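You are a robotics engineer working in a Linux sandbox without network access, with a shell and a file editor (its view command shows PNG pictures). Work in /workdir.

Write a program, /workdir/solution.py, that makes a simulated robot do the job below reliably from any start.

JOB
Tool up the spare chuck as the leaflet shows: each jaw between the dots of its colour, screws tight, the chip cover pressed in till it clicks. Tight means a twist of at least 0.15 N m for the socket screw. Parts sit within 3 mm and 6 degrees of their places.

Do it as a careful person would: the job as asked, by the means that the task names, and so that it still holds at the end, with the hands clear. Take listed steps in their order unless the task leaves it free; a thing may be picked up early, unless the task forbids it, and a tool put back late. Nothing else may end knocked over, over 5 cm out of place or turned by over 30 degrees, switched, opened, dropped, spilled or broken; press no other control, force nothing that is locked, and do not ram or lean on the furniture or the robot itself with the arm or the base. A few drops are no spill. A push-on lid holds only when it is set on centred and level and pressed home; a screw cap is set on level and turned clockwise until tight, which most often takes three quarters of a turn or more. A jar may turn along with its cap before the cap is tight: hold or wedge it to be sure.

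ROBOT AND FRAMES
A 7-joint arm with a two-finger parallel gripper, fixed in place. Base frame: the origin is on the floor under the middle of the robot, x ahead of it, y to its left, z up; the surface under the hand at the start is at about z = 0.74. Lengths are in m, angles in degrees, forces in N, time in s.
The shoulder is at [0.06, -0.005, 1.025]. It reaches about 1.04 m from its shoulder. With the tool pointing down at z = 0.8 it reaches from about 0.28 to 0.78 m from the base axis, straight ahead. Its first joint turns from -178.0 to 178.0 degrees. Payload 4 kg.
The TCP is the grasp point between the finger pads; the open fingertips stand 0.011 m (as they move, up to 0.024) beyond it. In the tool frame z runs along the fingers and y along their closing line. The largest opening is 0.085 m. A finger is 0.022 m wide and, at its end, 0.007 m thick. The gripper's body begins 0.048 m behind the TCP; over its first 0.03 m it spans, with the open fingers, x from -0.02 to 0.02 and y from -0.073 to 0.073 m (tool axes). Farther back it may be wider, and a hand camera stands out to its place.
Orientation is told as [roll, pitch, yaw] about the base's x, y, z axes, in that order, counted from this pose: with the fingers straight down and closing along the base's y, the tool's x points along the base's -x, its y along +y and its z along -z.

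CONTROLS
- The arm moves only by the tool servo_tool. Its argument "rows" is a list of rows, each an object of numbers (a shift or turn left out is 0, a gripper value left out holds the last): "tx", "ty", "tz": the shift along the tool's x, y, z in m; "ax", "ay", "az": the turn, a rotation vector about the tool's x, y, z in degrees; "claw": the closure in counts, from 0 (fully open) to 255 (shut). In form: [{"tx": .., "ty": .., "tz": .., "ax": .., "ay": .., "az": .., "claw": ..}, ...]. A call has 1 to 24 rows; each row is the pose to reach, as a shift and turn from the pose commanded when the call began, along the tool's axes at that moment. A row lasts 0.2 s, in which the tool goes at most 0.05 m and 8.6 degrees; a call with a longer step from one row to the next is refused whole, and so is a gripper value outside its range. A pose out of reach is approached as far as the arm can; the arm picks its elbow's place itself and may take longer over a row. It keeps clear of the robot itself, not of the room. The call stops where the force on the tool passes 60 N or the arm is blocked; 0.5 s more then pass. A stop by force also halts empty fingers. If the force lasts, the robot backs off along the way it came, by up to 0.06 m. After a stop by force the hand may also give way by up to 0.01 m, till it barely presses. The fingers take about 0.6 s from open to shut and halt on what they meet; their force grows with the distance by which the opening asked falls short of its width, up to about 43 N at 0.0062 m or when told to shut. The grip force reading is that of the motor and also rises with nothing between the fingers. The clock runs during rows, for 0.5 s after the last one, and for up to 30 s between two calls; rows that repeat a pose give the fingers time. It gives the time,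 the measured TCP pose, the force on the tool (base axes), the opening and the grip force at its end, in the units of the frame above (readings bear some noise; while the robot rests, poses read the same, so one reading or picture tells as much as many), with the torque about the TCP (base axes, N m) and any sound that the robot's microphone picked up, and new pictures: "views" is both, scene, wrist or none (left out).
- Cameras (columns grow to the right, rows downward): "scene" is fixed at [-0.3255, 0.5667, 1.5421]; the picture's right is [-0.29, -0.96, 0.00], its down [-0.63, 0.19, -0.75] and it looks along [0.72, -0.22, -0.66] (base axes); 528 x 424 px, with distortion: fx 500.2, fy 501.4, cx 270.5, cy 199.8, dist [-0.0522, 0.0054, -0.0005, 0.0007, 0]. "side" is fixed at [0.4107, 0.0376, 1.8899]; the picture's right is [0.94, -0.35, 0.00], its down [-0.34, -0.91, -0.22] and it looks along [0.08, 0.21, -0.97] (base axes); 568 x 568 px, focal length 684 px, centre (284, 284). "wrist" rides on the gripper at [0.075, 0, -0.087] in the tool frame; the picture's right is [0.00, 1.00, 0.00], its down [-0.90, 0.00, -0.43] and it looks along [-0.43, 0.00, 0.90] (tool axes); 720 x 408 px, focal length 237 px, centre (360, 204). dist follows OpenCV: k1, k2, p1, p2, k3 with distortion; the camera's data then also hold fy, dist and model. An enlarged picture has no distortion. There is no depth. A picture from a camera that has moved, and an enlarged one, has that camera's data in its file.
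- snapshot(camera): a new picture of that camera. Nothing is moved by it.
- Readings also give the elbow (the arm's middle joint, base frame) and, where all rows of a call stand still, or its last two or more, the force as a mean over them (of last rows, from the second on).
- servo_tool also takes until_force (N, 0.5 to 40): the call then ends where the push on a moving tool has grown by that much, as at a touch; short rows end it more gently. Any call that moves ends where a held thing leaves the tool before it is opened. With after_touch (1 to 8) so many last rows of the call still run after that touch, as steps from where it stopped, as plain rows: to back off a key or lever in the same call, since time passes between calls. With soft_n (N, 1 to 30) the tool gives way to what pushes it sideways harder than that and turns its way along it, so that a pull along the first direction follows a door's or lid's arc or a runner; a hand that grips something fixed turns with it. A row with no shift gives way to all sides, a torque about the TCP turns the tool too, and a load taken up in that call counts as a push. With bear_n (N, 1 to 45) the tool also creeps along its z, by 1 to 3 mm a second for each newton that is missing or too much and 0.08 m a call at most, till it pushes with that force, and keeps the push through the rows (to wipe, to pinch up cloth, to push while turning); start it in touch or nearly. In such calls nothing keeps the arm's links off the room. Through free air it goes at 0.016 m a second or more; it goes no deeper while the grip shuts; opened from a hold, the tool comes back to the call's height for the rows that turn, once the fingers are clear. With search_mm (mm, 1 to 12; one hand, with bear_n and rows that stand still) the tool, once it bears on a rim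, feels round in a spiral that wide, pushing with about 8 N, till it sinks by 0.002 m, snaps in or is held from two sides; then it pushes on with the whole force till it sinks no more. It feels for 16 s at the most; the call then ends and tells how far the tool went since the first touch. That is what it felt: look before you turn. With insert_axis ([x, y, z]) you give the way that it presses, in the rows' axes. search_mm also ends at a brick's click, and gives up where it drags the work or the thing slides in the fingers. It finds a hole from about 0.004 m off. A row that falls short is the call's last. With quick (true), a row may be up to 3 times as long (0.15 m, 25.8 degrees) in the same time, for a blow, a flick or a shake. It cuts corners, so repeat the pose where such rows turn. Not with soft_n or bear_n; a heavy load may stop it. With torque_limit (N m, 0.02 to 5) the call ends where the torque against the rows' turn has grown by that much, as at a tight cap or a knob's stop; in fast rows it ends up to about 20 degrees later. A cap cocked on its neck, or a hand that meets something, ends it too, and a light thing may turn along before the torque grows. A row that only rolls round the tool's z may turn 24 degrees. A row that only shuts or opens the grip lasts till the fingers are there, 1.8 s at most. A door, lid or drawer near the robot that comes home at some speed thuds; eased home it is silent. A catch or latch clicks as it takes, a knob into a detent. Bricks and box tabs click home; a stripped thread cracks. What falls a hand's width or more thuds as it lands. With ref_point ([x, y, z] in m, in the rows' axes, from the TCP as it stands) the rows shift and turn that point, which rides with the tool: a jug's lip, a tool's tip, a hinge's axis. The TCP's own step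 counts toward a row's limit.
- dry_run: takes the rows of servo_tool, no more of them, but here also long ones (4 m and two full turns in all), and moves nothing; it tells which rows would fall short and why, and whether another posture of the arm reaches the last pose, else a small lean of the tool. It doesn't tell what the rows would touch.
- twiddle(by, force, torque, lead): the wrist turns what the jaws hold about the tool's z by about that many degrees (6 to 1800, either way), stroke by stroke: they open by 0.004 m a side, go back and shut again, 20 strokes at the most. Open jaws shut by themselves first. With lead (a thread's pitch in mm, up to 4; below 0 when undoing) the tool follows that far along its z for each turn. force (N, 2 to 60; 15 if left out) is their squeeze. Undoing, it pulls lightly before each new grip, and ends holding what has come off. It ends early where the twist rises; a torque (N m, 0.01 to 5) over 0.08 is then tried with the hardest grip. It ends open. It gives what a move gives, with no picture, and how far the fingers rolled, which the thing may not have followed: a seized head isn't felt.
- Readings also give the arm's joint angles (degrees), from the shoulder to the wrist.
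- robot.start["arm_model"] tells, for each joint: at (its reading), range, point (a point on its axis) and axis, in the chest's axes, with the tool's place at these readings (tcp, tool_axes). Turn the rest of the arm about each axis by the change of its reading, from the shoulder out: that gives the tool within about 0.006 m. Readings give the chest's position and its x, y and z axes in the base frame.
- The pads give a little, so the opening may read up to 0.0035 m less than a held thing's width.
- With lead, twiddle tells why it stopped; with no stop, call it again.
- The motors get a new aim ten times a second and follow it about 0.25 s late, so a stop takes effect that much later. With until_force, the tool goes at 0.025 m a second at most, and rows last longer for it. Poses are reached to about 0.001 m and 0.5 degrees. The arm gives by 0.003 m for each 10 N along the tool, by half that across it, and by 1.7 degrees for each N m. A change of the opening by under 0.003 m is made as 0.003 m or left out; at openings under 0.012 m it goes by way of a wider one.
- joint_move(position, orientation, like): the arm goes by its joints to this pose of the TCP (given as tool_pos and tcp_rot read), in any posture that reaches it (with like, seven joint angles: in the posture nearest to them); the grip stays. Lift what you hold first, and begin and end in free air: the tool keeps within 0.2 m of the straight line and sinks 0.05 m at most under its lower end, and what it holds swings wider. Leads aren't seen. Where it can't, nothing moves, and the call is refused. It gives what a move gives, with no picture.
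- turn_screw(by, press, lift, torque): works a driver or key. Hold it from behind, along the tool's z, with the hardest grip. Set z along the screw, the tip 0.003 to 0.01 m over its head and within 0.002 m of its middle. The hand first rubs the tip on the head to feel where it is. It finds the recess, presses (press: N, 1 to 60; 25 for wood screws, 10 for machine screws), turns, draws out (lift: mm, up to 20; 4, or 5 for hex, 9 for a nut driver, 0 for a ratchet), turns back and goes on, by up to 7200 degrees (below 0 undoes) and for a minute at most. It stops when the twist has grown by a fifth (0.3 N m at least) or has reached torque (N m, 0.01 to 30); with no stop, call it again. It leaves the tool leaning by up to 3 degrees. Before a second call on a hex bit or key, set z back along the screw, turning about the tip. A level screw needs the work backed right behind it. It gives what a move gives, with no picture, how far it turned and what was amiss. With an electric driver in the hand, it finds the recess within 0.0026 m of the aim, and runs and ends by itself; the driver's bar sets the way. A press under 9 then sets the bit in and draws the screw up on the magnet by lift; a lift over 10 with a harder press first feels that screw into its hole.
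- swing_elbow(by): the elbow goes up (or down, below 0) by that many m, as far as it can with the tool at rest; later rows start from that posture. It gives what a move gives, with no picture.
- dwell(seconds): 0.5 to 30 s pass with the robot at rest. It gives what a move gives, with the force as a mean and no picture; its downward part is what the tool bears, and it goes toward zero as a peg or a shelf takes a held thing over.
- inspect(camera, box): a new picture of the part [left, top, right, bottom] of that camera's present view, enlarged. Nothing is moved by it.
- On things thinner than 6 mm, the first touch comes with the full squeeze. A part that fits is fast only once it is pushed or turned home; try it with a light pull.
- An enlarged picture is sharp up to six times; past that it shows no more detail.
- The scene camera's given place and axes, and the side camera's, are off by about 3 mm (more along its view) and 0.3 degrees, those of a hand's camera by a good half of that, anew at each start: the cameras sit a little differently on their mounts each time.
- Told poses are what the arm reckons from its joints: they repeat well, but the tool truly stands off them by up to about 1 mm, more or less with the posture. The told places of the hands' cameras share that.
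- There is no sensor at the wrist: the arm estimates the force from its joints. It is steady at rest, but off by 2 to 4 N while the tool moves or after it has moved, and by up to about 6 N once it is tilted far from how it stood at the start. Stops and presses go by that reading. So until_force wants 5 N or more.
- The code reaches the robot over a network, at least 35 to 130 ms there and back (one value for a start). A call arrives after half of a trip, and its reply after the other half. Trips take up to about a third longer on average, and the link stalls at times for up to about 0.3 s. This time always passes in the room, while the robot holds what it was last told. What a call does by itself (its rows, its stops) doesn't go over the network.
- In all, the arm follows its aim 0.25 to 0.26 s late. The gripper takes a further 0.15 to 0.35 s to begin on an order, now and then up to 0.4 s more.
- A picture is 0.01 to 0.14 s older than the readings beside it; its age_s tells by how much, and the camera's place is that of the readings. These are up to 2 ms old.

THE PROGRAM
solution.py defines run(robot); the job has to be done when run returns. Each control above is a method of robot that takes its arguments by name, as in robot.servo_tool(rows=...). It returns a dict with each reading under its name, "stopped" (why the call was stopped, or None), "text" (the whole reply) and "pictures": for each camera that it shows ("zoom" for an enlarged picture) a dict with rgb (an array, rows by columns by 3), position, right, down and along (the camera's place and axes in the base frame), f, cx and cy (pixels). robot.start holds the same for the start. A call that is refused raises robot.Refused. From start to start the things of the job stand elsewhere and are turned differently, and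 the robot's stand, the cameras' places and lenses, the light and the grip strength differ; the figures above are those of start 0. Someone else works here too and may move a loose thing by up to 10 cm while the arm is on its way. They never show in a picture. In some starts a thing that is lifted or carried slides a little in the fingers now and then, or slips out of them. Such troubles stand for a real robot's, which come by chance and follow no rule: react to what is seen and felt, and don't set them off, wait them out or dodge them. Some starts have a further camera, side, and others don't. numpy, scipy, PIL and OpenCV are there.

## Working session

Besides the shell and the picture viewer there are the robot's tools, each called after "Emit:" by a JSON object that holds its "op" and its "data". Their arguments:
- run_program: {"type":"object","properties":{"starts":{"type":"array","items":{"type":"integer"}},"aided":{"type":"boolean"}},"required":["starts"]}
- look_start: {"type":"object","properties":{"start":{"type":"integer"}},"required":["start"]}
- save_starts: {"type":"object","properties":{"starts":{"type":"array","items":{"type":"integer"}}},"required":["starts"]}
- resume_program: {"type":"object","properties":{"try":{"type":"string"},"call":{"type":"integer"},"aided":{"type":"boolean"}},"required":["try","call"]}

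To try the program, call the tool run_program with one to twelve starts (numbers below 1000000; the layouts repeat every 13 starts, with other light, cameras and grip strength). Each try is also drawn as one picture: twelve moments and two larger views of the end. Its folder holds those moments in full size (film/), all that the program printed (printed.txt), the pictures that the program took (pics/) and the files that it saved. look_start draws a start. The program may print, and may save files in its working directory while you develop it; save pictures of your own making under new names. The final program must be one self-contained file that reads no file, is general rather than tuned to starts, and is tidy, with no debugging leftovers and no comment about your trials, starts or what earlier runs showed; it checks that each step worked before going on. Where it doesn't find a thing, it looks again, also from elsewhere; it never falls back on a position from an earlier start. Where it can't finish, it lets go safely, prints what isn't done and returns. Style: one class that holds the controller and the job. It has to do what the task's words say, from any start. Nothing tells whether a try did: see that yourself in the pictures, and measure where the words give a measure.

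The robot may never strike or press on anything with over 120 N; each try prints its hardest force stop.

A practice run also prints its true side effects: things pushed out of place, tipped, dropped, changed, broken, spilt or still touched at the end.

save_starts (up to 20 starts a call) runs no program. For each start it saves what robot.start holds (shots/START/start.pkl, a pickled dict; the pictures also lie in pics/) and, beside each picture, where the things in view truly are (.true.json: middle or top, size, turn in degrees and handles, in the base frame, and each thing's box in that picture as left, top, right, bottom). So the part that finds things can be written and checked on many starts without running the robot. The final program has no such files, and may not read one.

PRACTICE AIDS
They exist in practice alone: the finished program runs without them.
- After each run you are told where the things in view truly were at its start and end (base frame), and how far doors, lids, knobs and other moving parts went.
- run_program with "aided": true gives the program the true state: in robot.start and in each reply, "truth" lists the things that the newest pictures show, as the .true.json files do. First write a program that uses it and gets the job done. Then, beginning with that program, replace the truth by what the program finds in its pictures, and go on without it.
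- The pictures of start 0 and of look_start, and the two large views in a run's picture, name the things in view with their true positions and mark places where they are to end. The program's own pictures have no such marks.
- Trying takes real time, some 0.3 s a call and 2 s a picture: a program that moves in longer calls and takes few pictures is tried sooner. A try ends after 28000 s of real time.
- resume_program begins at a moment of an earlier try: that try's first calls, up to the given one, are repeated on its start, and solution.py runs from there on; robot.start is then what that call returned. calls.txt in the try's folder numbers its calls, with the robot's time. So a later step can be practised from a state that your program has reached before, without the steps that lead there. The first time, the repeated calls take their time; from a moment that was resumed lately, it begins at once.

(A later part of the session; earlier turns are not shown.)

```bash
cd /workdir && cat src/c_vision.py
```

```text
    # ------------------------------------------------------------ pictures

    @staticmethod
    def tones(picture):
        """For each pixel the logarithms of red / green, of blue / green and of green."""
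        red, green, blue = cv2.split(np.log(cv2.GaussianBlur(picture["rgb"].astype(np.float32), (0, 0), 0.8) + 6))
        return np.dstack([red - green, blue - green, green])

    def develop(self, picture, tool, opening):
        """A picture with the hand's pose, prepared for finding edges and colours."""
        rgb, tone = picture["rgb"].astype(np.float32), self.tones(picture)
        sample = tone[::4, ::4]
        woody = (np.abs(sample[..., :2] - self.wood[:2]) < (0.08, 0.11)).all(2)
        wood = np.median(sample[woody], axis=0) if woody.mean() > 0.2 else self.wood
        if self.chuck is None:
            self.wood = wood
        u, v, light = cv2.split((tone - wood).astype(np.float32))
        neutral = (v > 0.2) & (v < 0.5) & (u < -0.08)
        colours = {
            "red": (u > 0.3) & (u + v > 0.28),
            "orange": (u > 0.27) & (u + v < 0.28),
            "blue": (v > 0.5) & (u < -0.3),
            "yellow": ((v < -0.24) & (u < 0.27)) | ((u + 0.5 * v < -0.15) & (v < 0.24) & (light > 0.2)),
            "dark": (neutral & (light < -0.1)) | ((light < -1.0) & (np.abs(v - 0.2) < 0.35) & (u < 0.25)),
            "grey": neutral & (light > -0.25),
            "wood": (np.abs(u + 0.4 * v) < 0.08) & (np.abs(v) < 0.19) & (light > -0.9),
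            "paper": (v > 0.12) & (u < -0.1) & (light > 0.2),
        }
        return Record(tool=tool, fingers=(finger_shape(opening), tool), colours=colours, focal=picture["f"],
                      centre=np.array([picture["cx"], picture["cy"]]) - 0.5, size=np.array(rgb.shape[1::-1]),
                      soft=cv2.GaussianBlur(np.sqrt(rgb), (0, 0), 0.9))

    def eye(self, view):
        return (view.tool @ self.mount)[:3, 3]

    def project(self, view, points):
        local = apply(inv(view.tool @ self.mount), points)
        return local[..., :2] / np.maximum(local[..., 2:], 0.01) * view.focal + view.centre

    def locate(self, view, pixel, height):
        """The point at this height that a pixel shows."""
        camera = view.tool @ self.mount
        ray = camera[:3, :3] @ np.r_[(pixel - view.centre) / view.focal, 1]
        return camera[:3, 3] + ray * (height - camera[2, 3]) / min(ray[2], -0.05)

    def in_sight(self, view, points, blockers=()):
        """Which points lie in the picture, with neither a finger nor one of the blockers in front."""
        pixels = self.project(view, points)
        seen = ((pixels > 3) & (pixels < view.size - 4)).all(1)
        eye = self.eye(view)
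        for form, at in (view.fingers, *blockers):
            back = inv(at)
            seen[seen] = free_way(form, apply(back, eye), apply(back, points[seen]), 0.7 * MM) == 1
        return seen

    def silhouette(self, view, things, grow=0):
        """The mask of the pixels that some placed shapes cover."""
        mask = np.zeros(view.size[::-1], np.uint8)
        for form, at in things:
            for corners in form.corners:
                pixels = self.project(view, apply(at, corners)).clip(-9000, 9000)
                hull = cv2.convexHull(pixels.round().astype(np.int32))
                cv2.fillConvexPoly(mask, hull, 1)
                if grow:
                    cv2.polylines(mask, [hull], True, 1, 2 * grow)
        return mask > 0

    def colour_at(self, views, colour, points, blockers=()):
        """For each point, how many of these pictures show it in this colour, and how many show it at all."""
        hits, sights = np.zeros((2, len(points)))
        for view in views:
            seen = self.in_sight(view, points, blockers)
            columns, rows = self.project(view, points[seen]).round().astype(int).T
            hits[seen] += view.colours[colour][rows, columns]
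            sights += seen
        return hits, sights

    def colour_share(self, views, part, at, blockers):
        """How much of the upper side of a part, so placed, these pictures show in its colour."""
        hits, sights = self.colour_at(views, KINDS[part.kind].colour, upper_side(part.form, at), blockers)
        return hits.sum() / max(1, sights.sum())

    def bare_share(self, views, spot, radii):
        """How much of these circles (mm) round a point some picture shows as bare bench."""
        points = spot + np.vstack([ring(circle(radius, sides=12), 0) for radius in radii]) * MM
        return np.mean(self.colour_at(views, "wood", points)[0] > 0)

    # ------------------------------------------------------------ fitting shapes to edges

    def outline(self, view, form, at, blockers=()):
        """Points on the visible edges of a placed shape, and the edges' directions."""
        eye = apply(inv(at), self.eye(view))
        sight = eye - form.points
        left, right = (sight * form.left).sum(1) > 0, (sight * form.right).sum(1) > 0
        keep = (left != right) | (left & form.crease)
        keep[keep] = free_way(form, eye, form.points[keep], -0.15 * MM) == 1
        keep[keep] = self.in_sight(view, apply(at, form.points[keep]), blockers)
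        return apply(at, form.points[keep]), form.tangents[keep] @ at[:3, :3].T

    def probe(self, view, form, at, axes, blockers):
        """Edge pixels, their normals, and how they move with the shape (6) and the camera mount (6)."""
        points, tangents = self.outline(view, form, at, blockers)
        pixels = self.project(view, points)
        runs = self.project(view, points + 1e-4 * tangents) - pixels
        normals = runs[:, ::-1] * (1, -1) / np.maximum(norm(runs, axis=1), 1e-9)[:, None]
        slope = np.stack([((self.project(view, points + 1e-5 * axis) - pixels) * normals).sum(1) / 1e-5
                          for axis in np.eye(3)], 1)
        columns = []
        for frame, sign in ((axes, 1), (view.tool @ self.mount, -1)):
            moment = np.radians(np.cross(points - frame[:3, 3], slope))
            columns += [sign * slope @ frame[:3, :3], sign * moment @ frame[:3, :3]]
        return pixels, normals, np.hstack(columns)

    @staticmethod
    def contrast(view, pixels, normals, offsets):
        """The picture's contrast across each edge, at these offsets along its normal."""
        step = offsets[1] - offsets[0]
        offsets = np.r_[offsets[0] - step, offsets, offsets[-1] + step]
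        line = pixels[:, None] + offsets[:, None] * normals[:, None]
        side = normals[:, None, ::-1] * (1.2, -1.2)
        values = sum(cv2.remap(view.soft, (line + k * side).astype(np.float32), None, cv2.INTER_LINEAR,
                               borderMode=cv2.BORDER_REPLICATE) for k in (-1, 0, 1)) / 3
        return norm(values[:, 2:] - values[:, :-2], axis=2)

    def fit(self, views, form, guess, slack, axes=None, blockers=(), calibrate=False):
        """Moves a shape until its edges lie on those of the pictures.

        slack tells how unsure the guess is, along (mm) and about (degrees) the axes, which are upright
        and through the shape's middle unless given. Returns the pose and the share of its edges found.
        """
        axes = pose(apply(guess, form.middle)) if axes is None else axes
        mount_slack = (2, 2, 2, 0.3, 0.3, 0.3) if calibrate else (0,) * 6
        sigma = np.r_[slack, mount_slack] * np.tile(np.repeat((MM, 1), 3), 2)
        mount, state, share = self.mount, np.zeros(12), 0.0
        at = guess
        for scale, span in ((1, 0), (0.3, 0), (0, 3), (0, 2), (0, 1.5)):
            probes = [(view, *self.probe(view, form, at, axes, blockers)) for view in views]
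            probes = [probe for probe in probes if len(probe[1])]
            if sum(len(probe[1]) for probe in probes) < 12:
                break
            slopes = np.vstack([probe[3] for probe in probes]) * sigma
            span = span or np.clip(2.5 * scale * np.sqrt((slopes ** 2).sum(1).mean()), 3, 80)
            offsets = np.linspace(-span, span, 2 * int(min(2 * span, 24)) + 1)
            strength = np.vstack([self.contrast(*probe[:3], offsets) for probe in probes])
            if scale:
                state += self.vote(slopes, offsets, strength, scale, state)
            else:
                change, share = self.adjust(slopes, offsets, strength, state)
                state += change
            move = state * sigma
            at = axes @ twisted(move[:3], move[3:6]) @ inv(axes) @ guess
            self.mount = mount @ twisted(move[6:9], move[9:])
        return at, share

    @staticmethod
    def vote(slopes, offsets, strength, scale, state):
        """Of many trial moves, the one that brings the most edge points onto contrast."""
        some = slice(None, None, 1 + len(slopes) // 300)
        merit = cv2.GaussianBlur((strength / (strength + 0.6))[some], (9, 1), 1.5)
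        merit = np.pad(merit, ((0, 0), (1, 1)), constant_values=np.median(merit))
        trials = np.random.default_rng(0).normal(size=(1200, 12)) * np.linspace(0, 1.3 * scale, 1200)[:, None] ** 0.5
        trials *= (scale / 1.3) ** 0.5 * slopes.any(0)
        index = np.rint((slopes[some] @ trials.T - offsets[0]) / (offsets[1] - offsets[0])).astype(int)
        score = np.take_along_axis(merit, index.clip(-1, len(offsets)) + 1, 1).mean(0)
        return trials[np.argmax(score - 0.003 * ((trials + state) ** 2).sum(1))]

    @staticmethod
    def adjust(slopes, offsets, strength, state):
        """The least-squares move onto the nearest contrast peaks, and the share of points that fit it."""
        rows = np.arange(len(slopes))
        peak = np.argmax((strength * np.exp(-0.5 * (offsets / offsets[-1]) ** 2))[:, 1:-1], 1) + 1
        before, top, after = (strength[rows, peak + k] for k in (-1, 0, 1))
        found = (top > 0.1) & (top >= before) & (top >= after)
        error = offsets[peak] + 0.25 * ((before - after) / np.minimum(before - 2 * top + after, -1e-6)).clip(-1, 1)
        change = np.zeros(12)
        for _ in range(4):
            weight = found * top / (top + 0.2) / (1 + ((error - slopes @ change) / (0.3 * offsets[-1])) ** 2)
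            weighted = slopes.T * weight * 0.3
            change = np.linalg.solve(weighted @ slopes + np.eye(12), weighted @ error - state)
        return change, np.mean(found & (np.abs(error - slopes @ change) < 1))

    # ------------------------------------------------------------ finding the fixed things

    @staticmethod
    def blobs(mask):
        """Area, centre and box (left, top, width, height) of each patch in a mask."""
        _, _, stats, centres = cv2.connectedComponentsWithStats(mask.astype(np.uint8), connectivity=4)
        return [(stat[4], centre, stat[:4]) for stat, centre in zip(stats[1:], centres[1:]) if stat[4] >= 12]

    def dot_pairs(self, view):
        """For each pair of like dots: its colour, and the chuck's centre and station angle that it suggests."""
        pairs = []
        for colour in ("red", "blue", "yellow"):
            dots = []
            for area, pixel, _ in self.blobs(view.colours[colour]):
                dot = self.locate(view, pixel, self.bench + 0.07)
                if 0.005 < np.sqrt(area) * norm(dot - self.eye(view)) / view.focal < 0.018:
                    dots.append(dot)
            for first, second in permutations(dots, 2):
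                if abs(norm(second - first) - 0.05) < 0.004:
                    angle = heading(second - first) - 90
                    pairs.append((colour, (first + second) / 2 - 0.064 * along(angle), angle))
        return pairs

    def spot_chuck(self, views):
        """The chuck's pose and the angle of each colour's station on it, or None."""
        pairs = [pair for view in views for pair in self.dot_pairs(view)]
        for _, centre, angle in pairs:
            stations = {colour: 120 * round(wrapped(turn - angle) / 120) for colour, other, turn in pairs
                        if norm(other - centre) < 0.015 and abs(wrapped(3 * (turn - angle))) < 25}
            if len(set(stations.values())) == 3:
                at, share = self.fit(views, CHUCK, pose(centre, yaw=angle), (4, 4, 0, 0, 0, 3))
                if share > 0.15:
                    return at, stations
        return None

    def chart(self, views, colour, height, blockers=()):
        """Outlines of the patches of the plane at this height that most pictures show in this colour."""
        steps = np.arange(-0.55, 0.55, 0.003)
        cells = np.dstack([*np.meshgrid(steps, steps), np.zeros((len(steps),) * 2)]) + (*self.chuck[:2, 3], height)
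        total, seen = np.zeros((2, *cells.shape[:2]))
        for view in views:
            layer = view.colours[colour].astype(np.uint8)
            layer[self.silhouette(view, [(CHUCK, self.chuck)], 3)] = 0
            layer[self.silhouette(view, [view.fingers, *blockers], 3) | view.colours["orange"]] = 2
            value = cv2.remap(layer, self.project(view, cells).astype(np.float32), None, cv2.INTER_NEAREST,
                              borderValue=2)
            total += value == 1
            seen += value < 2
        mask = cv2.morphologyEx((total > 0.6 * seen).astype(np.uint8), cv2.MORPH_OPEN, np.ones((2, 2)))
        contours = cv2.findContours(mask, cv2.RETR_EXTERNAL, cv2.CHAIN_APPROX_NONE)[0]
        return [cells[line[:, 0, 1], line[:, 0, 0], :2].astype(np.float32) for line in contours]

    def best_fit(self, views, form, guesses, slack):
        """The best fit from several guesses, as a list that is empty if there is no fair one."""
        fits = [self.fit(views, form, guess, slack, blockers=[(CHUCK, self.chuck)]) for guess in guesses]
        return [(form, at) for at, share in sorted(fits, key=lambda fit: -fit[1])[:1] if share > 0.1]

    def find_fixtures(self, views):
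        """The parts holder, the hex key in its holder and the leaflet, as placed shapes."""
        fixtures = []
        for form, height, size in ((HOLDER, 0.02, (0.104, 0.15)), (HEX_KEY, 0.04, (0.08, 0.09))):
            guesses = []
            for patch in self.chart(views, "blue", self.bench + height):
                centre, sides, angle = cv2.minAreaRect(patch)
                if np.abs(np.sort(sides) - size).max() < 0.03:
                    guesses += [pose((*centre, self.bench), yaw=angle + turn) for turn in (0, 90)]
            if form is HEX_KEY:  # its holder is nearly square: the handle tells its turn
                handle = np.linspace((-0.03, 0, 0.111), (0.03, 0, 0.111), 13)
                guesses.sort(key=lambda at: self.colour_at(views, "orange", apply(at, handle))[0].sum())
                guesses = guesses[-1:]
            fixtures += self.best_fit(views, form, guesses, (5, 5, 0, 0, 0, 4))
        patches = [patch for patch in self.chart(views, "paper", self.bench) if norm(np.ptp(patch, axis=0)) > 0.1]
        guesses = []
        if patches:
            hull = cv2.convexHull(np.vstack(patches))
            hull = cv2.approxPolyDP(hull, 0.008, True)[:, 0].astype(float)
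            for first, second in zip(hull, np.roll(hull, 1, 0)):
                yaw = heading(second - first) + 180
                if norm(second - first) > 0.15 and apply(inv(pose((*first, 0), yaw=yaw)), self.chuck[:3, 3])[1] < 0:
                    guesses += [pose((*end, self.bench), yaw=yaw) @ pose((side * 0.21, 0, 0))
                                for end, side in ((first, -1), (second, 1))]
        return fixtures + self.best_fit(views, LEAFLET, guesses, (8, 4, 0, 0, 0, 2))

    def find_spots(self, views):
        """Points on the open bench, within easy reach, where a part may be set down."""
        foot, centre = np.r_[self.shoulder[:2], self.bench], heading(self.chuck[:3, 3] - self.shoulder)
        spots = [foot + radius * along(centre + turn)
                 for radius, turn in product((0.42, 0.47, 0.52, 0.57, 0.62), range(-60, 61, 5))]
        return [spot for spot in spots if self.bare_share(views, spot, (15, 30, 50)) == 1]

    # ------------------------------------------------------------ finding the parts

    def placings(self, view, kind, signed, box, floor, rest):
        """Where in the box a part so resting covers a mask best: one placing, and one turned well away from it."""
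        form, half = KINDS[kind].form, 22
        rested = resting(form, *rest)
        pixel = box[:2] + (box[2:] - 1) / 2
        height = floor + apply(rested, form.middle)[2]
        spot = self.locate(view, pixel, height)
        reach = np.ptp(self.project(view, spot + form.radius * np.vstack([np.eye(3), -np.eye(3)])), axis=0).max() / 2
        scale = min(1.5, 16 / reach)
        size = (box[2:] * scale / 2).astype(int) + half + 4
        patch = cv2.warpAffine(signed, np.c_[np.eye(2) * scale, size - pixel * scale], tuple(2 * size + 1))
        solids = [apply(rested, corners) for corners in form.corners]
        if form is KEY:  # its sides mirror the bench: only the upper face is grey
            solids = [corners[corners[:, 2] > corners[:, 2].max() - MM] for corners in solids]
        results = []
        for yaw in range(0, 1 if KINDS[kind].same is ANY_YAW and lean(rested) < 1 else 180 if form is KEY else 360, 15):
            at = pose((*spot[:2], floor), yaw=yaw)
            inside = np.zeros((2 * half + 1,) * 2, np.uint8)
            for corners in solids:
                pixels = (self.project(view, apply(at, corners)) - pixel) * scale + half
                cv2.fillConvexPoly(inside, cv2.convexHull(np.rint(pixels * 16).astype(np.int32)), 1, shift=4)
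            rim = cv2.dilate(inside, np.ones((5, 5))) - inside
            kernel = (inside / max(1, inside.sum()) - rim / max(1, rim.sum())).astype(np.float32) / 2
            _, match, _, corner = cv2.minMaxLoc(cv2.matchTemplate(patch, kernel, cv2.TM_CCORR))
            results.append((match, yaw, at, pixel + (np.array(corner) + half - size) / scale))
        results.sort(key=lambda result: -result[0])
        others = [result for result in results if abs(wrapped(result[1] - results[0][1])) > 60]
        return [Record(kind=kind, form=form, match=match, usual=rest in KINDS[kind].rests[:1], rough=False,
                       at=shifted(at @ rested, self.locate(view, centre, height) - spot))
                for match, _, at, centre in results[:1] + others[:1]]

    def holder_holes(self):
        """The bottoms of the parts holder's holes."""
        return [apply(at, (x * MM, y * MM, 0.006)) for form, at in self.fixtures if form is HOLDER
                for x, y in HOLDER_HOLES]

    def holder_hole(self, point, within):
        return next((hole for hole in self.holder_holes() if norm((hole - point)[:2]) < within), None)

    def explain(self, view, colour, signed, box, blockers):
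        """The part that explains a patch of colour best, or None."""
        spot = self.locate(view, box[:2] + box[2:] / 2, self.bench + 0.03)
        hole = self.holder_hole(spot, 0.014)
        raised = any(form is HOLDER and distance(form, apply(inv(at), [spot - 0.02 * UP]))[0] < 0
                     for form, at in self.fixtures)
        options = [option for kind, traits in KINDS.items() if traits.colour == colour for rest in traits.rests
                   for option in self.placings(view, kind, signed, box, self.bench + 0.02 * raised, rest)]
        if colour == "dark" and hole is not None:
            options = [option for option in options if option.usual]
            for option in self.placings(view, "screw", signed, box, hole[2], (0, 0)):
                option.at, option.match = pose(hole), option.match + 0.2
                options.append(option)
        options.sort(key=lambda option: -option.match - 0.1 * option.usual)
        parts = [option for option in options[:5] if option.match > max(0.5, options[0].match - 0.15)
                 and self.confirm(view, option, blockers)]
        return max(parts, key=lambda part: part.score, default=None)

    def confirm(self, view, part, blockers):
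        """Fits a supposed part to the picture's edges and scores it; false if it cannot be there."""
        points = apply(part.at, part.form.points[::4])
        depth = min(distance(form, apply(inv(at), points)).min() for form, at in blockers)
        if depth < -0.005 and self.holder_hole(part.at[:3, 3], 0.001) is None:
            return False
        if self.in_sight(view, points, blockers).mean() < 0.45:
            return False
        part.at, part.share = self.fit([view], part.form, part.at, (1.5, 1.5, 0, 0, 0, 5), blockers=blockers)
        part.score = part.match + part.share + 0.12 * part.usual
        return part.share > 0.2 and part.score > 1.0

    @staticmethod
    def bench_mask(view):
        """The pixels that surely lie within the bench's edges."""
        wood = cv2.morphologyEx(view.colours["wood"].astype(np.uint8), cv2.MORPH_OPEN, np.ones((5, 5)))
        mask = np.zeros_like(wood)
        if lines := cv2.findContours(wood, cv2.RETR_EXTERNAL, cv2.CHAIN_APPROX_SIMPLE)[0]:
            cv2.fillConvexPoly(mask, cv2.convexHull(max(lines, key=cv2.contourArea)), 1)
        return cv2.erode(mask, np.ones((5, 5))) > 0

    def detect(self, view):
        """All loose parts that a picture shows."""
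        blockers = self.obstacles(loose=False) + [(part.form, part.at) for part in self.loose if part.rough]
        covered = self.silhouette(view, [view.fingers, *(thing for thing in blockers if thing[0] is not HOLDER)], 2)
        holder = self.silhouette(view, [thing for thing in blockers if thing[0] is HOLDER], 3)
        drab = ((view.colours["dark"] | view.colours["grey"]) & ~covered).astype(np.uint8)
        _, labels, stats, centres = cv2.connectedComponentsWithStats(drab, connectivity=4)
        floor = np.array([self.patch_width(view, stat[4], centre) > 0.07 for stat, centre in zip(stats, centres)])
        floor = (cv2.dilate(floor[labels] * drab, np.ones((5, 5))) > 0) & ~self.bench_mask(view)
        ground = view.colours["wood"] | (view.colours["blue"] & holder)
        parts = []
        for colour in ("red", "blue", "yellow", "dark", "grey"):
            mask = view.colours[colour]
            masked = mask & (covered | floor | (holder & (colour == "blue")))
            if colour == "grey":
                masked |= mask & self.silhouette(view, [(part.form, part.at) for part in parts], 2)
            tried = set()
            while True:
                signed = np.where(mask, ~masked, -1.0 * ground).astype(np.float32)
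                boxes = [box for area, pixel, box in self.blobs(mask & ~masked)
                         if 0.007 < self.patch_width(view, area, pixel) < 0.08 and tuple(box) not in tried]
                tried |= {tuple(box) for box in boxes}
                fresh = [part for box in boxes if (part := self.explain(view, colour, signed, box, blockers))]
                if not fresh:
                    break
                masked |= self.silhouette(view, [(part.form, part.at) for part in fresh], 3) & mask
                parts += fresh
        return [part for part in parts if norm(part.at[:2, 3] - self.shoulder[:2]) < 1.0]

    def track(self, view, part, least_edges, least_colour):
        """Corrects a known part's pose from a picture; false if too little of its edges or colour is there."""
        blockers = self.obstacles(but=part)
        part.at, share = self.fit([view], part.form, part.at, (1, 1, 0, 0, 0, 2), blockers=blockers)
        return share > least_edges and self.colour_share([view], part, part.at, blockers) > least_colour

    def patch_width(self, view, area, pixel):
        """The side of the square, on the bench, that covers as many pixels."""
        spot = self.locate(view, pixel, self.bench + 0.015)
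        return np.sqrt(area) * apply(inv(view.tool @ self.mount), spot)[2] / view.focal

    def newcomers(self, view, before):
        """The mask of unknown things that have come onto the chuck since an earlier picture from the same place."""
        square = apply(self.chuck, ring(circle(80, sides=4), 0) * MM)
        warp = cv2.getPerspectiveTransform(*(self.project(one, square).astype(np.float32) for one in (before, view)))
        old = cv2.warpPerspective(before.soft, warp, view.size.tolist(), borderMode=cv2.BORDER_REPLICATE)
        now, then = (norm(np.dstack(np.gradient(soft, axis=(0, 1))), axis=2) for soft in (view.soft, old))
        fresh = now - 1.3 * cv2.dilate(then, np.ones((5, 5))) > 0.22
        fresh &= ~self.silhouette(view, [view.fingers, *self.obstacles()[1:]], 4)
        fresh = cv2.morphologyEx(fresh.astype(np.uint8), cv2.MORPH_CLOSE, np.ones((9, 9)))
        for line in cv2.findContours(fresh, cv2.RETR_EXTERNAL, cv2.CHAIN_APPROX_SIMPLE)[0]:
            cv2.fillConvexPoly(fresh, cv2.convexHull(line), 1)
        return fresh.astype(np.float32)

    def fit_anyhow(self, kind, views, spots):
        """A part that lies at one of these points, leaning in any way, in a list that is empty if none fits."""
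        form, things = KINDS[kind].form, self.obstacles()
        fits = [(pose(spot, yaw=yaw) @ resting(form, *rest), 0) for spot in spots for rest in KINDS[kind].rests
                for yaw in range(0, 1 if KINDS[kind].same is ANY_YAW and rest[1] == 0 else 360, 30)]
        fits += [(shifted(step.at, rise * UP), 0) for step in self.steps for rise in (0.002, 0.007)  # askew in a seat
                 if step.kind == kind and not step.placed
                 and any(norm((spot - middle(step))[:2]) < form.radius for spot in spots)]

        def merit(fit):
            return fit[1] * np.mean([self.in_sight(view, apply(fit[0], form.every), things) for view in views]) ** 0.5
        for slack in ((4, 4, 4, 8, 8, 12), (3, 3, 4, 12, 12, 8), (2, 2, 2, 6, 6, 6)):
            fits = sorted((self.fit(views, form, at, slack, blockers=things) for at, _ in fits), key=merit)[::-1][:6]
        parts = [Record(kind=kind, form=form, at=at, score=share, rough=True) for at, share in fits]
        return [part for part in parts if part.score > 0.15 and self.colour_share(views, part, part.at, things) > 0.5
                and all(distance(other, apply(inv(at), [middle(part)]))[0] > 0 for other, at in things)][:1]

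    def strays(self, kind, views):
        """A part that lies on or against the chuck, in a list: its shape is fitted where things are new."""
        tops = apply(self.chuck, np.mgrid[-120:121:2, -120:121:2, 80:81].reshape(3, -1).T * MM)
        fall = (self.bench - tops[0, 2]) * UP
        share = np.min([free_way(form, apply(inv(at), tops), apply(inv(at), tops + fall))
                        for form, at in self.obstacles()], axis=0)
        floor = (tops + share[:, None] * fall).reshape(121, 121, 3)
        news = sum(cv2.remap(self.newcomers(view, before), self.project(view, floor + 0.012 * UP).astype(np.float32),
                             None, cv2.INTER_LINEAR) for view, before in zip(views, self.bare_views))
        news, high = cv2.GaussianBlur(news, (0, 0), KINDS[kind].form.radius / MM / 5), floor[..., 2] > self.bench + 0.05
        return self.fit_anyhow(kind, views, [floor[level][news[level].argmax()] for level in (high, ~high)
                                             if news[level].max() > 1.2])

    def suspects(self, kind, views):
        """Points on the bench that show a kind's colour where no known thing is; the likeliest in size come first."""
        size = KINDS[kind].form.radius
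        patches = self.chart(views, KINDS[kind].colour, self.bench + 0.01, self.obstacles()[1:])
        circles = [cv2.minEnclosingCircle(patch) for patch in patches]
        spots = [np.r_[centre, self.bench] for centre, radius in sorted(circles, key=lambda one: abs(one[1] - size))
                 if 0.3 * size < radius < 1.6 * size and 0.3 < norm(centre - self.shoulder[:2]) < 0.85]
        return [spot for spot in spots if self.bare_share(views, spot, (size / MM + 5, size / MM + 15)) > 0.6]

    def obstacles(self, loose=True, but=None):
        """The placed shapes on the bench."""
        parts = self.fitted() + (self.loose if loose else [])
        fixed = [] if self.chuck is None else [(CHUCK, self.chuck), *self.fixtures]
        return fixed + [(part.form, part.at) for part in parts if part is not but]
```

```bash
cd /workdir && cat src/d_motion.py src/e_plan.py
```

```text
    # ------------------------------------------------------------ the arm

    def read(self, reply):
        self.reply = reply
        self.tool = pose(reply["tool_pos"], *reply["tcp_rot"]) @ TOOL_DOWN
        self.heard += reply.get("text", "").partition("heard:")[2].partition("\n")[0]
        return reply

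    def joints(self, tools):
        """Joint angles with the elbow on top, for one tool pose or many, and whether the arm is at ease there."""
        upper, fore, hand = self.links
        tools = np.reshape(tools, (-1, 4, 4))
        wrist = tools[:, :3, 3] - hand * tools[:, :3, 2] - self.shoulder
        span = norm(wrist, axis=1)
        bend = np.arccos(((span ** 2 - upper ** 2 - fore ** 2) / (2 * upper * fore)).clip(-1, 1))
        lift = np.arccos(wrist[:, 2] / span) - np.arctan2(fore * np.sin(bend), upper + fore * np.cos(bend))
        base = np.arctan2(wrist[:, 1], wrist[:, 0])
        forearm = Rotation.from_euler("ZY", np.c_[base, lift + bend]).as_matrix()
        rest = forearm.transpose(0, 2, 1) @ tools[:, :3, :3]
        angles = np.degrees(np.c_[base, lift, 0 * base, bend, -np.arctan2(rest[:, 1, 2], rest[:, 0, 2]),
                                  np.arccos(rest[:, 2, 2].clip(-1, 1)), np.arctan2(rest[:, 2, 1], rest[:, 2, 0])])
        low, high = (-102, -100, -1, 20, -100, 18, -160), (102, 110, 1, 138, 100, 110, 160)
        return angles, ((angles > low) & (angles < high)).all(1)

    def posture(self, angles):
        """The tool pose at these joint angles, with the elbow on top."""
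        base, lift, _, bend, roll, nod, turn = angles
        frame = pose(self.shoulder, pitch=lift, yaw=base)
        upper, fore, hand = (length * UP for length in self.links)
        frame = frame @ pose(upper, pitch=bend) @ pose(fore, pitch=nod, yaw=-roll)
        return frame @ pose(hand, yaw=180 - turn)

    def within_reach(self, tool, inward=0.0):
        """The pose, drawn toward the robot by this much, or by as much as the arm needs to reach it."""
        wrist = tool[:3, 3] - self.links[2] * tool[:3, 2] - self.shoulder
        longest = np.sqrt(max(0.04, (0.98 * sum(self.links[:2])) ** 2 - wrist[2] ** 2))
        return shifted(tool, -along(heading(wrist)) * max(inward, norm(wrist[:2]) - longest))

    def send(self, poses, claws=None, start=None, **options):
        """One servo call through these poses. start is the pose last commanded, where that is known."""
        start = self.tool if start is None else start
        steps = [np.r_[step[:3, 3].round(4), turn_of(step).round(1)] for step in inv(start) @ np.array(poses)]
        rows = [dict(zip(("tx", "ty", "tz", "ax", "ay", "az"), step.tolist())) for step in steps]
        for index, counts in (claws or {}).items():
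            rows[index]["claw"] = counts
        reply = self.read(self.robot.servo_tool(rows=rows, **options))
        self.commanded = self.tool if reply["stopped"] else start @ twisted(steps[-1][:3], steps[-1][3:])
        return reply

    def follow(self, corners, step=0.045, opening=None, **options):
        """Moves along straight lines through these poses and comes to rest. False if it was stopped."""
        path, start = [self.tool], self.tool
        for corner in corners:
            first = path[-1]
            move = inv(first) @ corner
            count = int(max(norm(move[:3, 3]) / step, norm(turn_of(move)) / 8.3)) + 1
            path += [first @ twisted(move[:3, 3] * k / count, turn_of(move) * k / count) for k in range(1, count + 1)]
        path, claws = path[1:] + path[-1:], None if opening is None else {0: claw(opening)}
        for index in range(0, len(path), 21):
            if self.send(path[index:index + 21], claws, start, **options)["stopped"]:
                return False
            start = self.commanded
        return True

    def set_fingers(self, opening):
        return self.read(self.robot.servo_tool(rows=[{"claw": claw(opening)}]))["opening"]

    def bear(self, force, rows=3, **options):
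        """Pushes straight down with this force."""
        down = (-self.tool[2, :3]).tolist()
        return self.read(self.robot.servo_tool(rows=[{}] * rows, bear_n=force, insert_axis=down, **options))

    def ease(self):
        """Takes the push off whatever the tool bears on."""
        for _ in range(3):
            push = self.reply["wrist_force"][2]
            if push < 6:
                return
            self.follow([shifted(self.tool, UP * min(0.008, (push - 2) * 0.4 * MM))])

    def slacken(self):
        """Gives way to a push from the side."""
        for _ in range(4):
            push = np.multiply(self.reply["wrist_force"], (1, 1, 0))
            if norm(push) < 4:
                return
            self.follow([shifted(self.tool, 0.45 * MM * push)])

    # ------------------------------------------------------------ keeping clear

    @staticmethod
    def room(tool, boxes, things):
        """The gap between the hand's boxes and some placed shapes, up to 0.03 m."""
        centres, halves = boxes.mean(1), np.ptp(boxes, axis=1) / 2
        corners = apply(tool, box_corners(boxes))
        gap = 0.03
        for form, at in things:
            into_hand = inv(tool) @ at
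            near = norm((np.abs(apply(into_hand, form.middle) - centres) - halves).clip(0), axis=1) < form.radius + gap
            if near.any():
                points = apply(into_hand, form.points)[:, None]
                gap = min(gap, (np.abs(points - centres[near]) - halves[near]).max(2).min(),
                          distance(form, apply(inv(at), corners[near].reshape(-1, 3))).min())
        return gap

    def burden(self, opening=None):
        """The boxes of the hand and of what it holds."""
        boxes = hand_boxes(self.reply["opening"] if opening is None else opening)
        if self.held is None:
            return boxes
        corners = apply(self.held.hold, self.held.form.every)
        return np.vstack([boxes, [(corners.min(0), corners.max(0))]])

    def route(self, goal, boxes):
        """Poses that lead to the goal: up, across on a way that is free of the known things, and down."""
        things = self.obstacles()
        corners = box_corners(boxes).reshape(-1, 3)
        best = (-1, None)
        for level, inward in sorted(product((0.06, 0.09, 0.115, 0.14, 0.18, 0.29), (0, 0.08, 0.16)), key=sum):
            ends = [self.within_reach(shifted(end, UP * max(0, self.bench + level - apply(end, corners)[:, 2].min())),
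                                      inward) for end in (self.tool, goal)]
            first, last = self.joints(ends)[0]
            first[6] += 360 * round((self.reply["joint angles"][6] - first[6]) / 360)
            fine = [self.posture(first + (last - first) * share) for share in np.linspace(0, 1, 9)]
            steps = [inv(a) @ b for a, b in zip(fine, fine[1:])]
            count = int(8 * max(max(norm(step[:3, 3]) / 0.042, norm(turn_of(step)) / 7.9) for step in steps)) + 1
            path = []
            for share in np.linspace(0, 1, count + 1):
                tool = self.posture(first + (last - first) * share)
                tool[2, 3] = (1 - share) * ends[0][2, 3] + share * ends[1][2, 3]
                tool[2, 3] += max(0, self.bench + level - apply(tool, corners)[:, 2].min())
                path.append(self.within_reach(tool))
            gap = min(self.room(tool, boxes, things) for tool in path)
            for end, top in ((self.tool, path[0]), (goal, path[-1])):
                legs = [shifted(end, (top - end)[:3, 3] * share) for share in (0.15, 0.3, 0.5, 0.75)]
                least = min(0.004, self.room(end, boxes, things) - MM)
                if any(self.room(tool, boxes, things) < least for tool in legs):
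                    gap = min(gap, 0)
            best = max(best, (gap, path), key=lambda option: option[0])
            if gap > 0.018:
                break
        if best[0] < 0.003:
            raise RuntimeError("there is no free way for the hand")
        moves = [tool for tool, before in zip(best[1], [self.tool] + best[1]) if np.abs(tool - before).max() > MM]
        return moves + [goal]

    def mend_posture(self):
        """Keeps the arm as the planning assumes it: the elbow on top, and the upper arm not rolled over."""
        azimuth = heading(self.tool[:3, 3] - self.links[2] * self.tool[:3, 2] - self.shoulder)
        if abs((self.reply["elbow"] - self.shoulder) @ along(azimuth + 90)) > 0.07:
            self.read(self.robot.swing_elbow(by=0.3))
        if abs(self.reply["joint angles"][2]) > 90:
            high = np.r_[self.shoulder[:2], self.bench + 0.32] + 0.42 * along(azimuth)
            self.follow([self.within_reach(shifted(self.tool, UP * max(0, high[2] - self.tool[2, 3])))])
            like = self.joints(pose(high, yaw=azimuth - 90) @ TOOL_DOWN)[0][0]
            self.read(self.robot.joint_move(position=high.tolist(), orientation=[0, 0, float(azimuth - 90)],
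                                            like=like.tolist()))

    def go(self, goal, opening=None):
        """Travels to a pose in free air."""
        self.mend_posture()
        widest = None if opening is None else max(opening, self.reply["opening"])
        arrived = self.follow(self.route(goal, self.burden(widest)), 0.025 if self.held else 0.045, opening)
        self.check_hold()
        if not arrived or norm((self.tool - goal)[:3, 3]) > 0.015 or norm(turn_of(inv(goal) @ self.tool)) > 5:
            raise RuntimeError("the arm did not arrive: " + str(self.reply["stopped"]))

    def align(self, goal, point):
        """Brings a point that rides with the tool exactly to its place, taking up the joints' play from one side."""
        lead = 0.002 * along(heading(goal[:3, 3] - self.shoulder) + 90) + 0.005 * UP
        self.follow([shifted(goal, lead)])
        for share in (0.5, 0):
            self.follow([shifted(self.tool, apply(goal, point) + share * lead - apply(self.tool, point))])

    # ------------------------------------------------------------ looking

    def picture(self, box):
        reply = self.robot.inspect(camera="wrist", box=[int(side) for side in box])
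        return self.develop(reply["pictures"]["zoom"], self.tool, self.reply["opening"])

    def look(self, point, radius):
        """An enlarged picture of what lies within a radius of a point."""
        local = apply(inv(self.tool @ self.mount), point)
        half = np.clip(CAMERA_FOCAL * radius / local[2], 34, 204) * CAMERA_SIZE / CAMERA_SIZE[1]
        centre = np.clip(local[:2] / local[2] * CAMERA_FOCAL + CAMERA_SIZE / 2, half, CAMERA_SIZE - half)
        return self.picture(np.r_[centre - half, centre + half])

    def view_from(self, point, height, yaw, offset=0.03):
        """Moves to where the camera sees a point from above, with the hand turned as near to this yaw as it can."""
        boxes, things = hand_boxes(FULL_OPENING), self.obstacles()
        for turn, rise in product(sorted(range(-180, 180, 20), key=abs), (0, 0.06, 0.14)):
            tool = pose(point + (height + rise) * UP, yaw=yaw + turn) @ TOOL_DOWN @ pose((-offset, 0, 0))
            tool = self.within_reach(tool)
            if self.joints(tool)[1][0] and self.room(tool, boxes, things) > 0.02:
                return self.go(tool, FULL_OPENING)
        raise RuntimeError("there is no place to look from")

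    def yaw(self):
        """The hand's present turn about the vertical."""
        return heading(self.tool[:3, 1]) - 90

    def circle_chuck(self, radius=0.115):
        """Pictures of the chuck from all round."""
        centre, views = self.chuck[:3, 3], []
        for index, turn in enumerate(range(-150, 151, 60)):
            self.view_from(centre, 0.1 + 0.03 * (index % 2), heading(centre - self.shoulder) + 180 + turn, 0.055)
            views.append(self.look(centre - 0.01 * UP, radius))
        return views

    def circle_point(self, point):
        """Pictures of the bench round a point, from three sides."""
        point, views = np.r_[point[:2], self.bench + 0.02], []
        for turn in (-110, 0, 110):
            self.view_from(point, 0.15, heading(point - self.shoulder) + 180 + turn, 0.04)
            views.append(self.look(point, 0.11))
        return views

    def sweep(self, azimuths, radius=0.58):
        """Pictures of the bench from a high arc round the robot."""
        views = []
        for azimuth in (azimuth for azimuth in azimuths if abs(azimuth) < 97):
            place = np.r_[self.shoulder[:2], self.bench + 0.31] + radius * along(azimuth)
            self.go(self.within_reach(pose(place, yaw=azimuth - 90) @ TOOL_DOWN), FULL_OPENING)
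            views.append(self.picture((130, 0, 630, 283)))
        return views

    def review(self, views):
        """Brings the list of loose parts up to date with some pictures; returns the parts that they show."""
        found = []
        for part in sorted((part for view in views for part in self.detect(view)), key=lambda part: -part.score):
            if not any(clash(part, other) for other in found):
                found.append(part)
        blockers = self.obstacles(loose=False)

        def gone(part):
            shows = [view for view in views if self.in_sight(view, apply(part.at, part.form.every), blockers).all()]
            return any(clash(part, other) for other in found) or any(
                view.colours["wood"][self.silhouette(view, [(part.form, part.at)])].mean() > 0.85 for view in shows)
        self.loose = found + [part for part in self.loose if not gone(part)]
        return found

    def survey(self):
        """Finds the chuck, the other fixed things and the parts, and calibrates the camera on the chuck."""
        scene, wrist = (self.robot.start["pictures"][camera] for camera in ("scene", "wrist"))
        tones = self.tones(wrist).reshape(-1, 3)
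        warmth = tones[:, 0] - tones[:, 1]
        self.wood = np.median(tones[warmth >= np.percentile(warmth, 80)], axis=0)
        watched = scene["position"] + scene["along"] * (BENCH - scene["position"][2]) / scene["along"][2]
        azimuths = heading(watched - self.shoulder) + np.arange(-48, 49, 16)
        azimuths = azimuths[::-1] if heading(self.tool[:3, 3]) > azimuths.mean() else azimuths
        views = self.sweep(azimuths)
        found = self.spot_chuck(views)
        if not found:
            views = self.sweep(range(-96, 97, 16), 0.55)
            found = self.spot_chuck(views)
        if not found:
            raise RuntimeError("the chuck was not found")
        self.chuck, self.stations = found
        self.fixtures = self.find_fixtures(views)
        self.bare_views = self.circle_chuck()
        for _ in range(2):
            self.chuck, share = self.fit(self.bare_views, CHUCK, self.chuck, (2, 2, 0.5, 0, 0, 1), self.chuck,
                                         calibrate=True)
        if share < 0.25:
            raise RuntimeError("the chuck could not be measured")
        self.bench = self.chuck[2, 3] - 0.07
        self.fixtures, self.spots = self.find_fixtures(views), self.find_spots(views)
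        self.review(views)

    # ------------------------------------------------------------ choosing a grasp

    @staticmethod
    def closing_lines(at, axis):
        """The directions in which the fingers may close on an axis of a part; nearly level ones are made level."""
        if axis is not None:
            lines = [at[:3, axis]]
        elif lean(at) < 15:
            lines = [at[:3, :3] @ along(angle) for angle in range(0, 180, 15)]
        else:
            level = along(heading(at[:3, 2]) + 90)
            lines = [Rotation.from_rotvec(roll * at[:3, 2], degrees=True).apply(level) for roll in (0, 25, -25)]
        return [along(heading(line)) if abs(line[2]) < 0.17 else line for line in lines if abs(line[2]) < 0.7]

    def grasps(self, part):
        """Ways to take a part as it lies: (cost, tool pose, width, the spot pinched in the part's frame)."""
        floor = apply(part.at, part.form.every)[:, 2].min() + 1.4 * MM
        for rank, (axis, width, first, last, reaches) in enumerate(KINDS[part.kind].grips):
            face = np.array(list(product(*(np.unique(np.linspace(*ends, 7)) for ends in zip(first, last))))) * MM
            points, width = apply(part.at, face), width * MM
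            slides = [0] if axis is None and lean(part.at) < 15 else np.arange(-3, 4) * 3.5 * MM
            for line, side, tilt in product(self.closing_lines(part.at, axis), (1, -1), TILTS):
                frame = pose(points.mean(0), roll=np.degrees(np.arcsin(side * line[2])), yaw=heading(side * line) - 90)
                frame = frame @ pose(pitch=180 + tilt)
                across, _, deep = apply(inv(frame), points).T
                height = frame[2, 3] - floor - PAD * abs(frame[2, 0]) - (width / 2 + 0.007) * abs(line[2])
                for (order, reach), slide in product(enumerate(reaches), slides):
                    depth = min(deep.min() + reach * MM, (height + slide * frame[2, 0] - order * MM) / -frame[2, 2])
                    bite = np.minimum(depth - deep, PAD - np.abs(across - slide)) / MM
                    if bite.max() > 3.6:
                        cost = (10 * rank + 7 * order + 0.4 * abs(tilt) + 2 * abs(slide) / MM + 50 * abs(line[2])
                                + 10 * max(0, 6 - bite.max()))
                        tool = shifted(frame, frame[:3, :3] @ (slide, 0, depth - fingertip(width)))
                        yield cost, tool, width, face[bite > 0].mean(0)

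    @staticmethod
    def rough_grasp(part, yaw, tilt, roll, slide, rise):
        """A way to get hold of a part anyhow (degrees, mm), in the same form; None unless the pads meet steep sides."""
        points = apply(part.at, part.form.points)
        height = points[:, 2].min() + (1.4 + abs(rise)) * MM + PAD * np.sin(np.radians(abs(tilt)))
        frame = pose((*points.mean(0)[:2], height), yaw=yaw) @ pose((slide * MM, 0, 0), roll) @ pose(pitch=180 + tilt)
        across, span, deep = apply(inv(frame), points).T
        bite = np.minimum(-deep, PAD - np.abs(across))
        width = np.ptp(span[bite > 0]) if bite.max() > 0.004 else 0
        if not 0.006 < width < 0.07 or width - np.ptp(span[bite > 0.002]) > MM:
            return None
        cost = 2 * width / MM + 4 * abs(rise) + 0.4 * abs(tilt) + abs(roll) + 2 * abs(slide)
        tool = frame @ pose((0, span[bite > 0].min() + width / 2, -fingertip(width)))
        return cost, tool, width, part.form.points[bite > 0].mean(0)

    def rough_grasps(self, part):
        """Rough grasps from all round; where there is little room for them, more near those that have most."""
        others, chance, found = self.obstacles(but=part), np.random.default_rng(len(self.failed)), []

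        def gap(tool, width):
            ways, boxes = [tool, tool @ pose((0, 0, -0.08))], hand_boxes(width + 0.006, fingertip(width))
            if not self.joints(ways)[1].all():
                return -1
            low = apply(tool, box_corners(boxes))[..., 2].min() - self.bench
            return min(8 * low, self.room(tool, boxes, others), self.room(shifted(tool, 0.015 * UP), boxes, others))
        ways = product(range(0, 360, 15), TILTS[:11], [0], (0, 4, -4, 8, -8), np.arange(0, 30, 2.5))
        for spread in (2, 1.5, 1, 0.5, 0):
            found += [(gap(*grasp[1:3]), way, grasp) for way in ways if (grasp := self.rough_grasp(part, *way))]
            best = [(room, way) for room, way, _ in sorted(found, key=lambda one: -one[0])[:15]]
            ways = [way + chance.normal(size=5) * (5, 4, 4, 2, 1) * spread for room, way in best * 40 if room < 0.004]
        return [grasp for room, _, grasp in found if room > MM]

    def grasp_room(self, part, tool, width):
        """The cost of a grasp's tightness, and the opening to come in with; an endless cost if it is blocked."""
        others, tip = self.obstacles(but=part), fingertip(width)
        if apply(tool, box_corners(hand_boxes(width)))[..., 2].min() < self.bench + MM:
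            return np.inf, None
        for extra, spare in ((0, 0.012), (12, 0.006)):
            boxes = hand_boxes(width + spare, tip)
            gap = self.room(tool, boxes, others)
            if gap < MM or self.room(tool, boxes, [(part.form, part.at)]) < MM:
                continue
            ways = [tool @ pose((0, 0, -back)) for back in (0.015, 0.04, 0.08)]
            ways += [shifted(tool, UP * rise) for rise in (0.015, 0.035)]
            gap = min(gap, *(self.room(way, boxes, others) for way in ways))
            if gap > MM:
                return extra + 4 * max(0, 6 - gap / MM), width + spare
        return np.inf, None

    def on_chuck(self, at):
        return norm((at - self.chuck)[:2, 3]) < 0.085

    def is_seat(self, place):
        """Whether a place is one into which a part slides: on the chuck, or a hole of the holder."""
        return self.on_chuck(place) or self.holder_hole(place[:3, 3], MM) is not None

    def release_room(self, part, place, hold, width):
        """The cost of letting a part go at a place, and how far above it that must be; endless if it cannot be."""
        boxes, others = hand_boxes(width + 0.005, fingertip(width)), self.obstacles(but=part)
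        for drop in range(0, 1 + (KINDS[part.kind].drop if self.is_seat(place) else 6), 3):
            tool = shifted(place @ inv(hold), drop * MM * UP)
            gap = apply(tool, box_corners(boxes))[..., 2].min() - self.bench
            for rise in (0, 0.015, 0.04):
                gap = min(gap, self.room(shifted(tool, UP * rise), boxes, others)) if gap > 0.8 * MM else gap
            if gap > 0.8 * MM:
                return 3 * max(0, 4 - gap / MM) + 4 * drop, drop * MM
        return np.inf, 0

    def plan(self, part, places, limit, suits=lambda index: True):
        """The best grasp, under a limit of cost, that takes a part to one of these poses that suits, or None."""
        grasps = list(self.rough_grasps(part) if part.rough else self.grasps(part)) if places else []
        if not grasps:
            return None
        costs, tools, widths, spots = map(np.array, zip(*grasps))
        angles, fine = self.joints(tools)
        lifted, backed = tools.copy(), tools @ pose((0, 0, -0.08))
        lifted[:, 2, 3] += 0.035
        fine &= self.joints(lifted)[1] & self.joints(backed)[1]
        costs = costs + 0.04 * np.abs(angles[:, 6] - self.reply["joint angles"][6])
        for before in self.failed:
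            likeness = np.abs((tools[:, :3, :3] * before[:3, :3]).sum(1)).min(1)
            costs += 30 * (likeness > 0.99) * (norm((tools - before)[:, :3, 3], axis=1) < 0.02)
        same = [pose(part.form.middle, *turn) @ pose(-part.form.middle)
                for turn in KINDS[part.kind].same[:1 if part.rough else None]]
        seats = np.array([place @ turn for place in places for turn in same])
        holds = inv(part.at) @ tools
        pairs = np.argwhere(fine[:, None] & (holds[:, :3, 2] @ seats[:, 2, :3].T < -0.45)
                            & (np.abs(holds[:, :3, 1] @ seats[:, 2, :3].T) < 0.3))
        picks, drops = pairs[np.random.default_rng(0).permutation(len(pairs))[:MOST_PAIRS]].T
        goals = seats[drops] @ holds[picks]
        if not len(goals):
            return None
        raised = goals.copy()
        raised[:, 2, 3] += 0.04
        there, fine = self.joints(goals)
        tilts = np.degrees(np.arccos(-goals[:, 2, 2].clip(-1, 1)))
        camera_low = (goals[:, 2, 0] < -0.3) & np.array([self.is_seat(seat) for seat in seats])[drops]
        totals = (costs[picks] + (0.8 + camera_low) * tilts + 1.5 * (tilts - 44).clip(0)
                  + 0.04 * np.abs(there[:, 6] - angles[picks, 6]) + 0.3 * (45 - there[:, 3]).clip(0))
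        totals[~(fine & self.joints(raised)[1])] = np.inf
        best, taking, leaving, suiting = Record(cost=limit), {}, {}, {}
        for index in np.argsort(totals):
            if totals[index] >= best.cost or len(taking) + len(leaving) > (500 if best.cost < limit else 2500):
                break
            pick, seat, which = picks[index], seats[drops[index]], drops[index] // len(same)
            if pick not in taking:
                taking[pick] = self.grasp_room(part, tools[pick], widths[pick])
            cost = totals[index] + taking[pick][0]
            if cost < best.cost and suiting.get(which, True):
                key = (goals[index].round(4) + 0.0).tobytes()
                if key not in leaving:
                    leaving[key] = self.release_room(part, seat, inv(holds[pick]), widths[pick])[0]
                if cost + leaving[key] < best.cost and which not in suiting:
                    suiting[which] = suits(which)
                if cost + leaving[key] < best.cost and suiting[which]:
                    best = Record(cost=cost + leaving[key], part=part, tool=tools[pick], width=widths[pick],
                                  spot=spots[pick], opening=taking[pick][1], place=seat)
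        return best if best.cost < limit else None

    def free_spots(self, part):
        """A few spots on the bench, well clear of everything else and not far from the part."""
        others = self.obstacles(but=part)

        def merit(spot):
            gap = min(distance(form, apply(inv(at), [spot + 0.01 * UP]))[0] for form, at in others)
            return min(gap, 0.09) - 0.1 * norm(spot - middle(part)) if gap > 0.045 else -1
        spots = []
        for spot in sorted(self.spots, key=merit, reverse=True):
            if merit(spot) > -1 and all(norm(spot - other) > 0.09 for other in spots):
                spots.append(spot)
        return spots[:3]

    def layings(self, part, tips):
        """Poses in which to let a part go, leaning by these angles, each with the pose in which it then rests."""
        traits = KINDS[part.kind]
        pairs = [[pose(spot, yaw=yaw) @ resting(part.form, roll, pitch + extra) for extra in (tip, 0)]
                 for (roll, pitch), tip, spot in product(traits.rests[:traits.steady], tips, self.free_spots(part))
                 for yaw in range(0, 1 if traits.same is ANY_YAW and pitch == tip == 0 else 360, 45)]
        if part.form is SCREW:
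            pairs += [[pose(hole)] * 2 for hole in self.holder_holes()
                      if all(norm((other.at[:3, 3] - hole)[:2]) > 0.03 for other in self.loose)]
        return pairs

    def detour(self, part, seat, limit, tips):
        """A grasp that takes a part to a place from which it gets to its seat more easily, or None."""
        pairs = self.layings(part, tips)
        places = [place for place, _ in pairs]
        upright = [place for place, rest in pairs if rest[2, 2] > 0.99 > part.at[2, 2]]

        def leads_on(index, goals):
            at, part.at = part.at, pairs[index][1]
            plan = self.plan(part, goals, limit - 20)
            part.at = at
            return plan is not None
        for goals in filter(None, ([seat], upright)):
            if plan := self.plan(part, places, limit + 60, lambda index: leads_on(index, goals)):
                return plan
        return None

    def rescue(self, part):
        """A rough grasp that takes a part, leaning as it does, to an open spot on the bench; or None."""
        part.rough = True
        lying = shifted(part.at, -np.r_[middle(part)[:2], apply(part.at, part.form.every)[:, 2].min()])
        return self.plan(part, [pose(spot, yaw=yaw) @ lying for spot in self.free_spots(part)
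                                for yaw in range(0, 360, 45)], np.inf)

    def best_plan(self, parts, seat, near=None):
        """The best way to get one of these parts to a seat, straight or by a detour; None if there is none."""
        for limit, tips in ((EASY, ()), (EASY, (0,)), (np.inf, ()), (np.inf, (0,)), (np.inf, (0, 35, -35))):
            plans = [self.detour(part, seat, limit, tips) if tips else self.plan(part, [seat], limit) for part in parts]
            plans = [plan for plan in plans if plan]
            if plans:
                return min(plans, key=lambda plan: plan.cost - 40 * plan.part.score
                           + (0 if near is None else 500 * norm(middle(plan.part) - near)))
        return None
```

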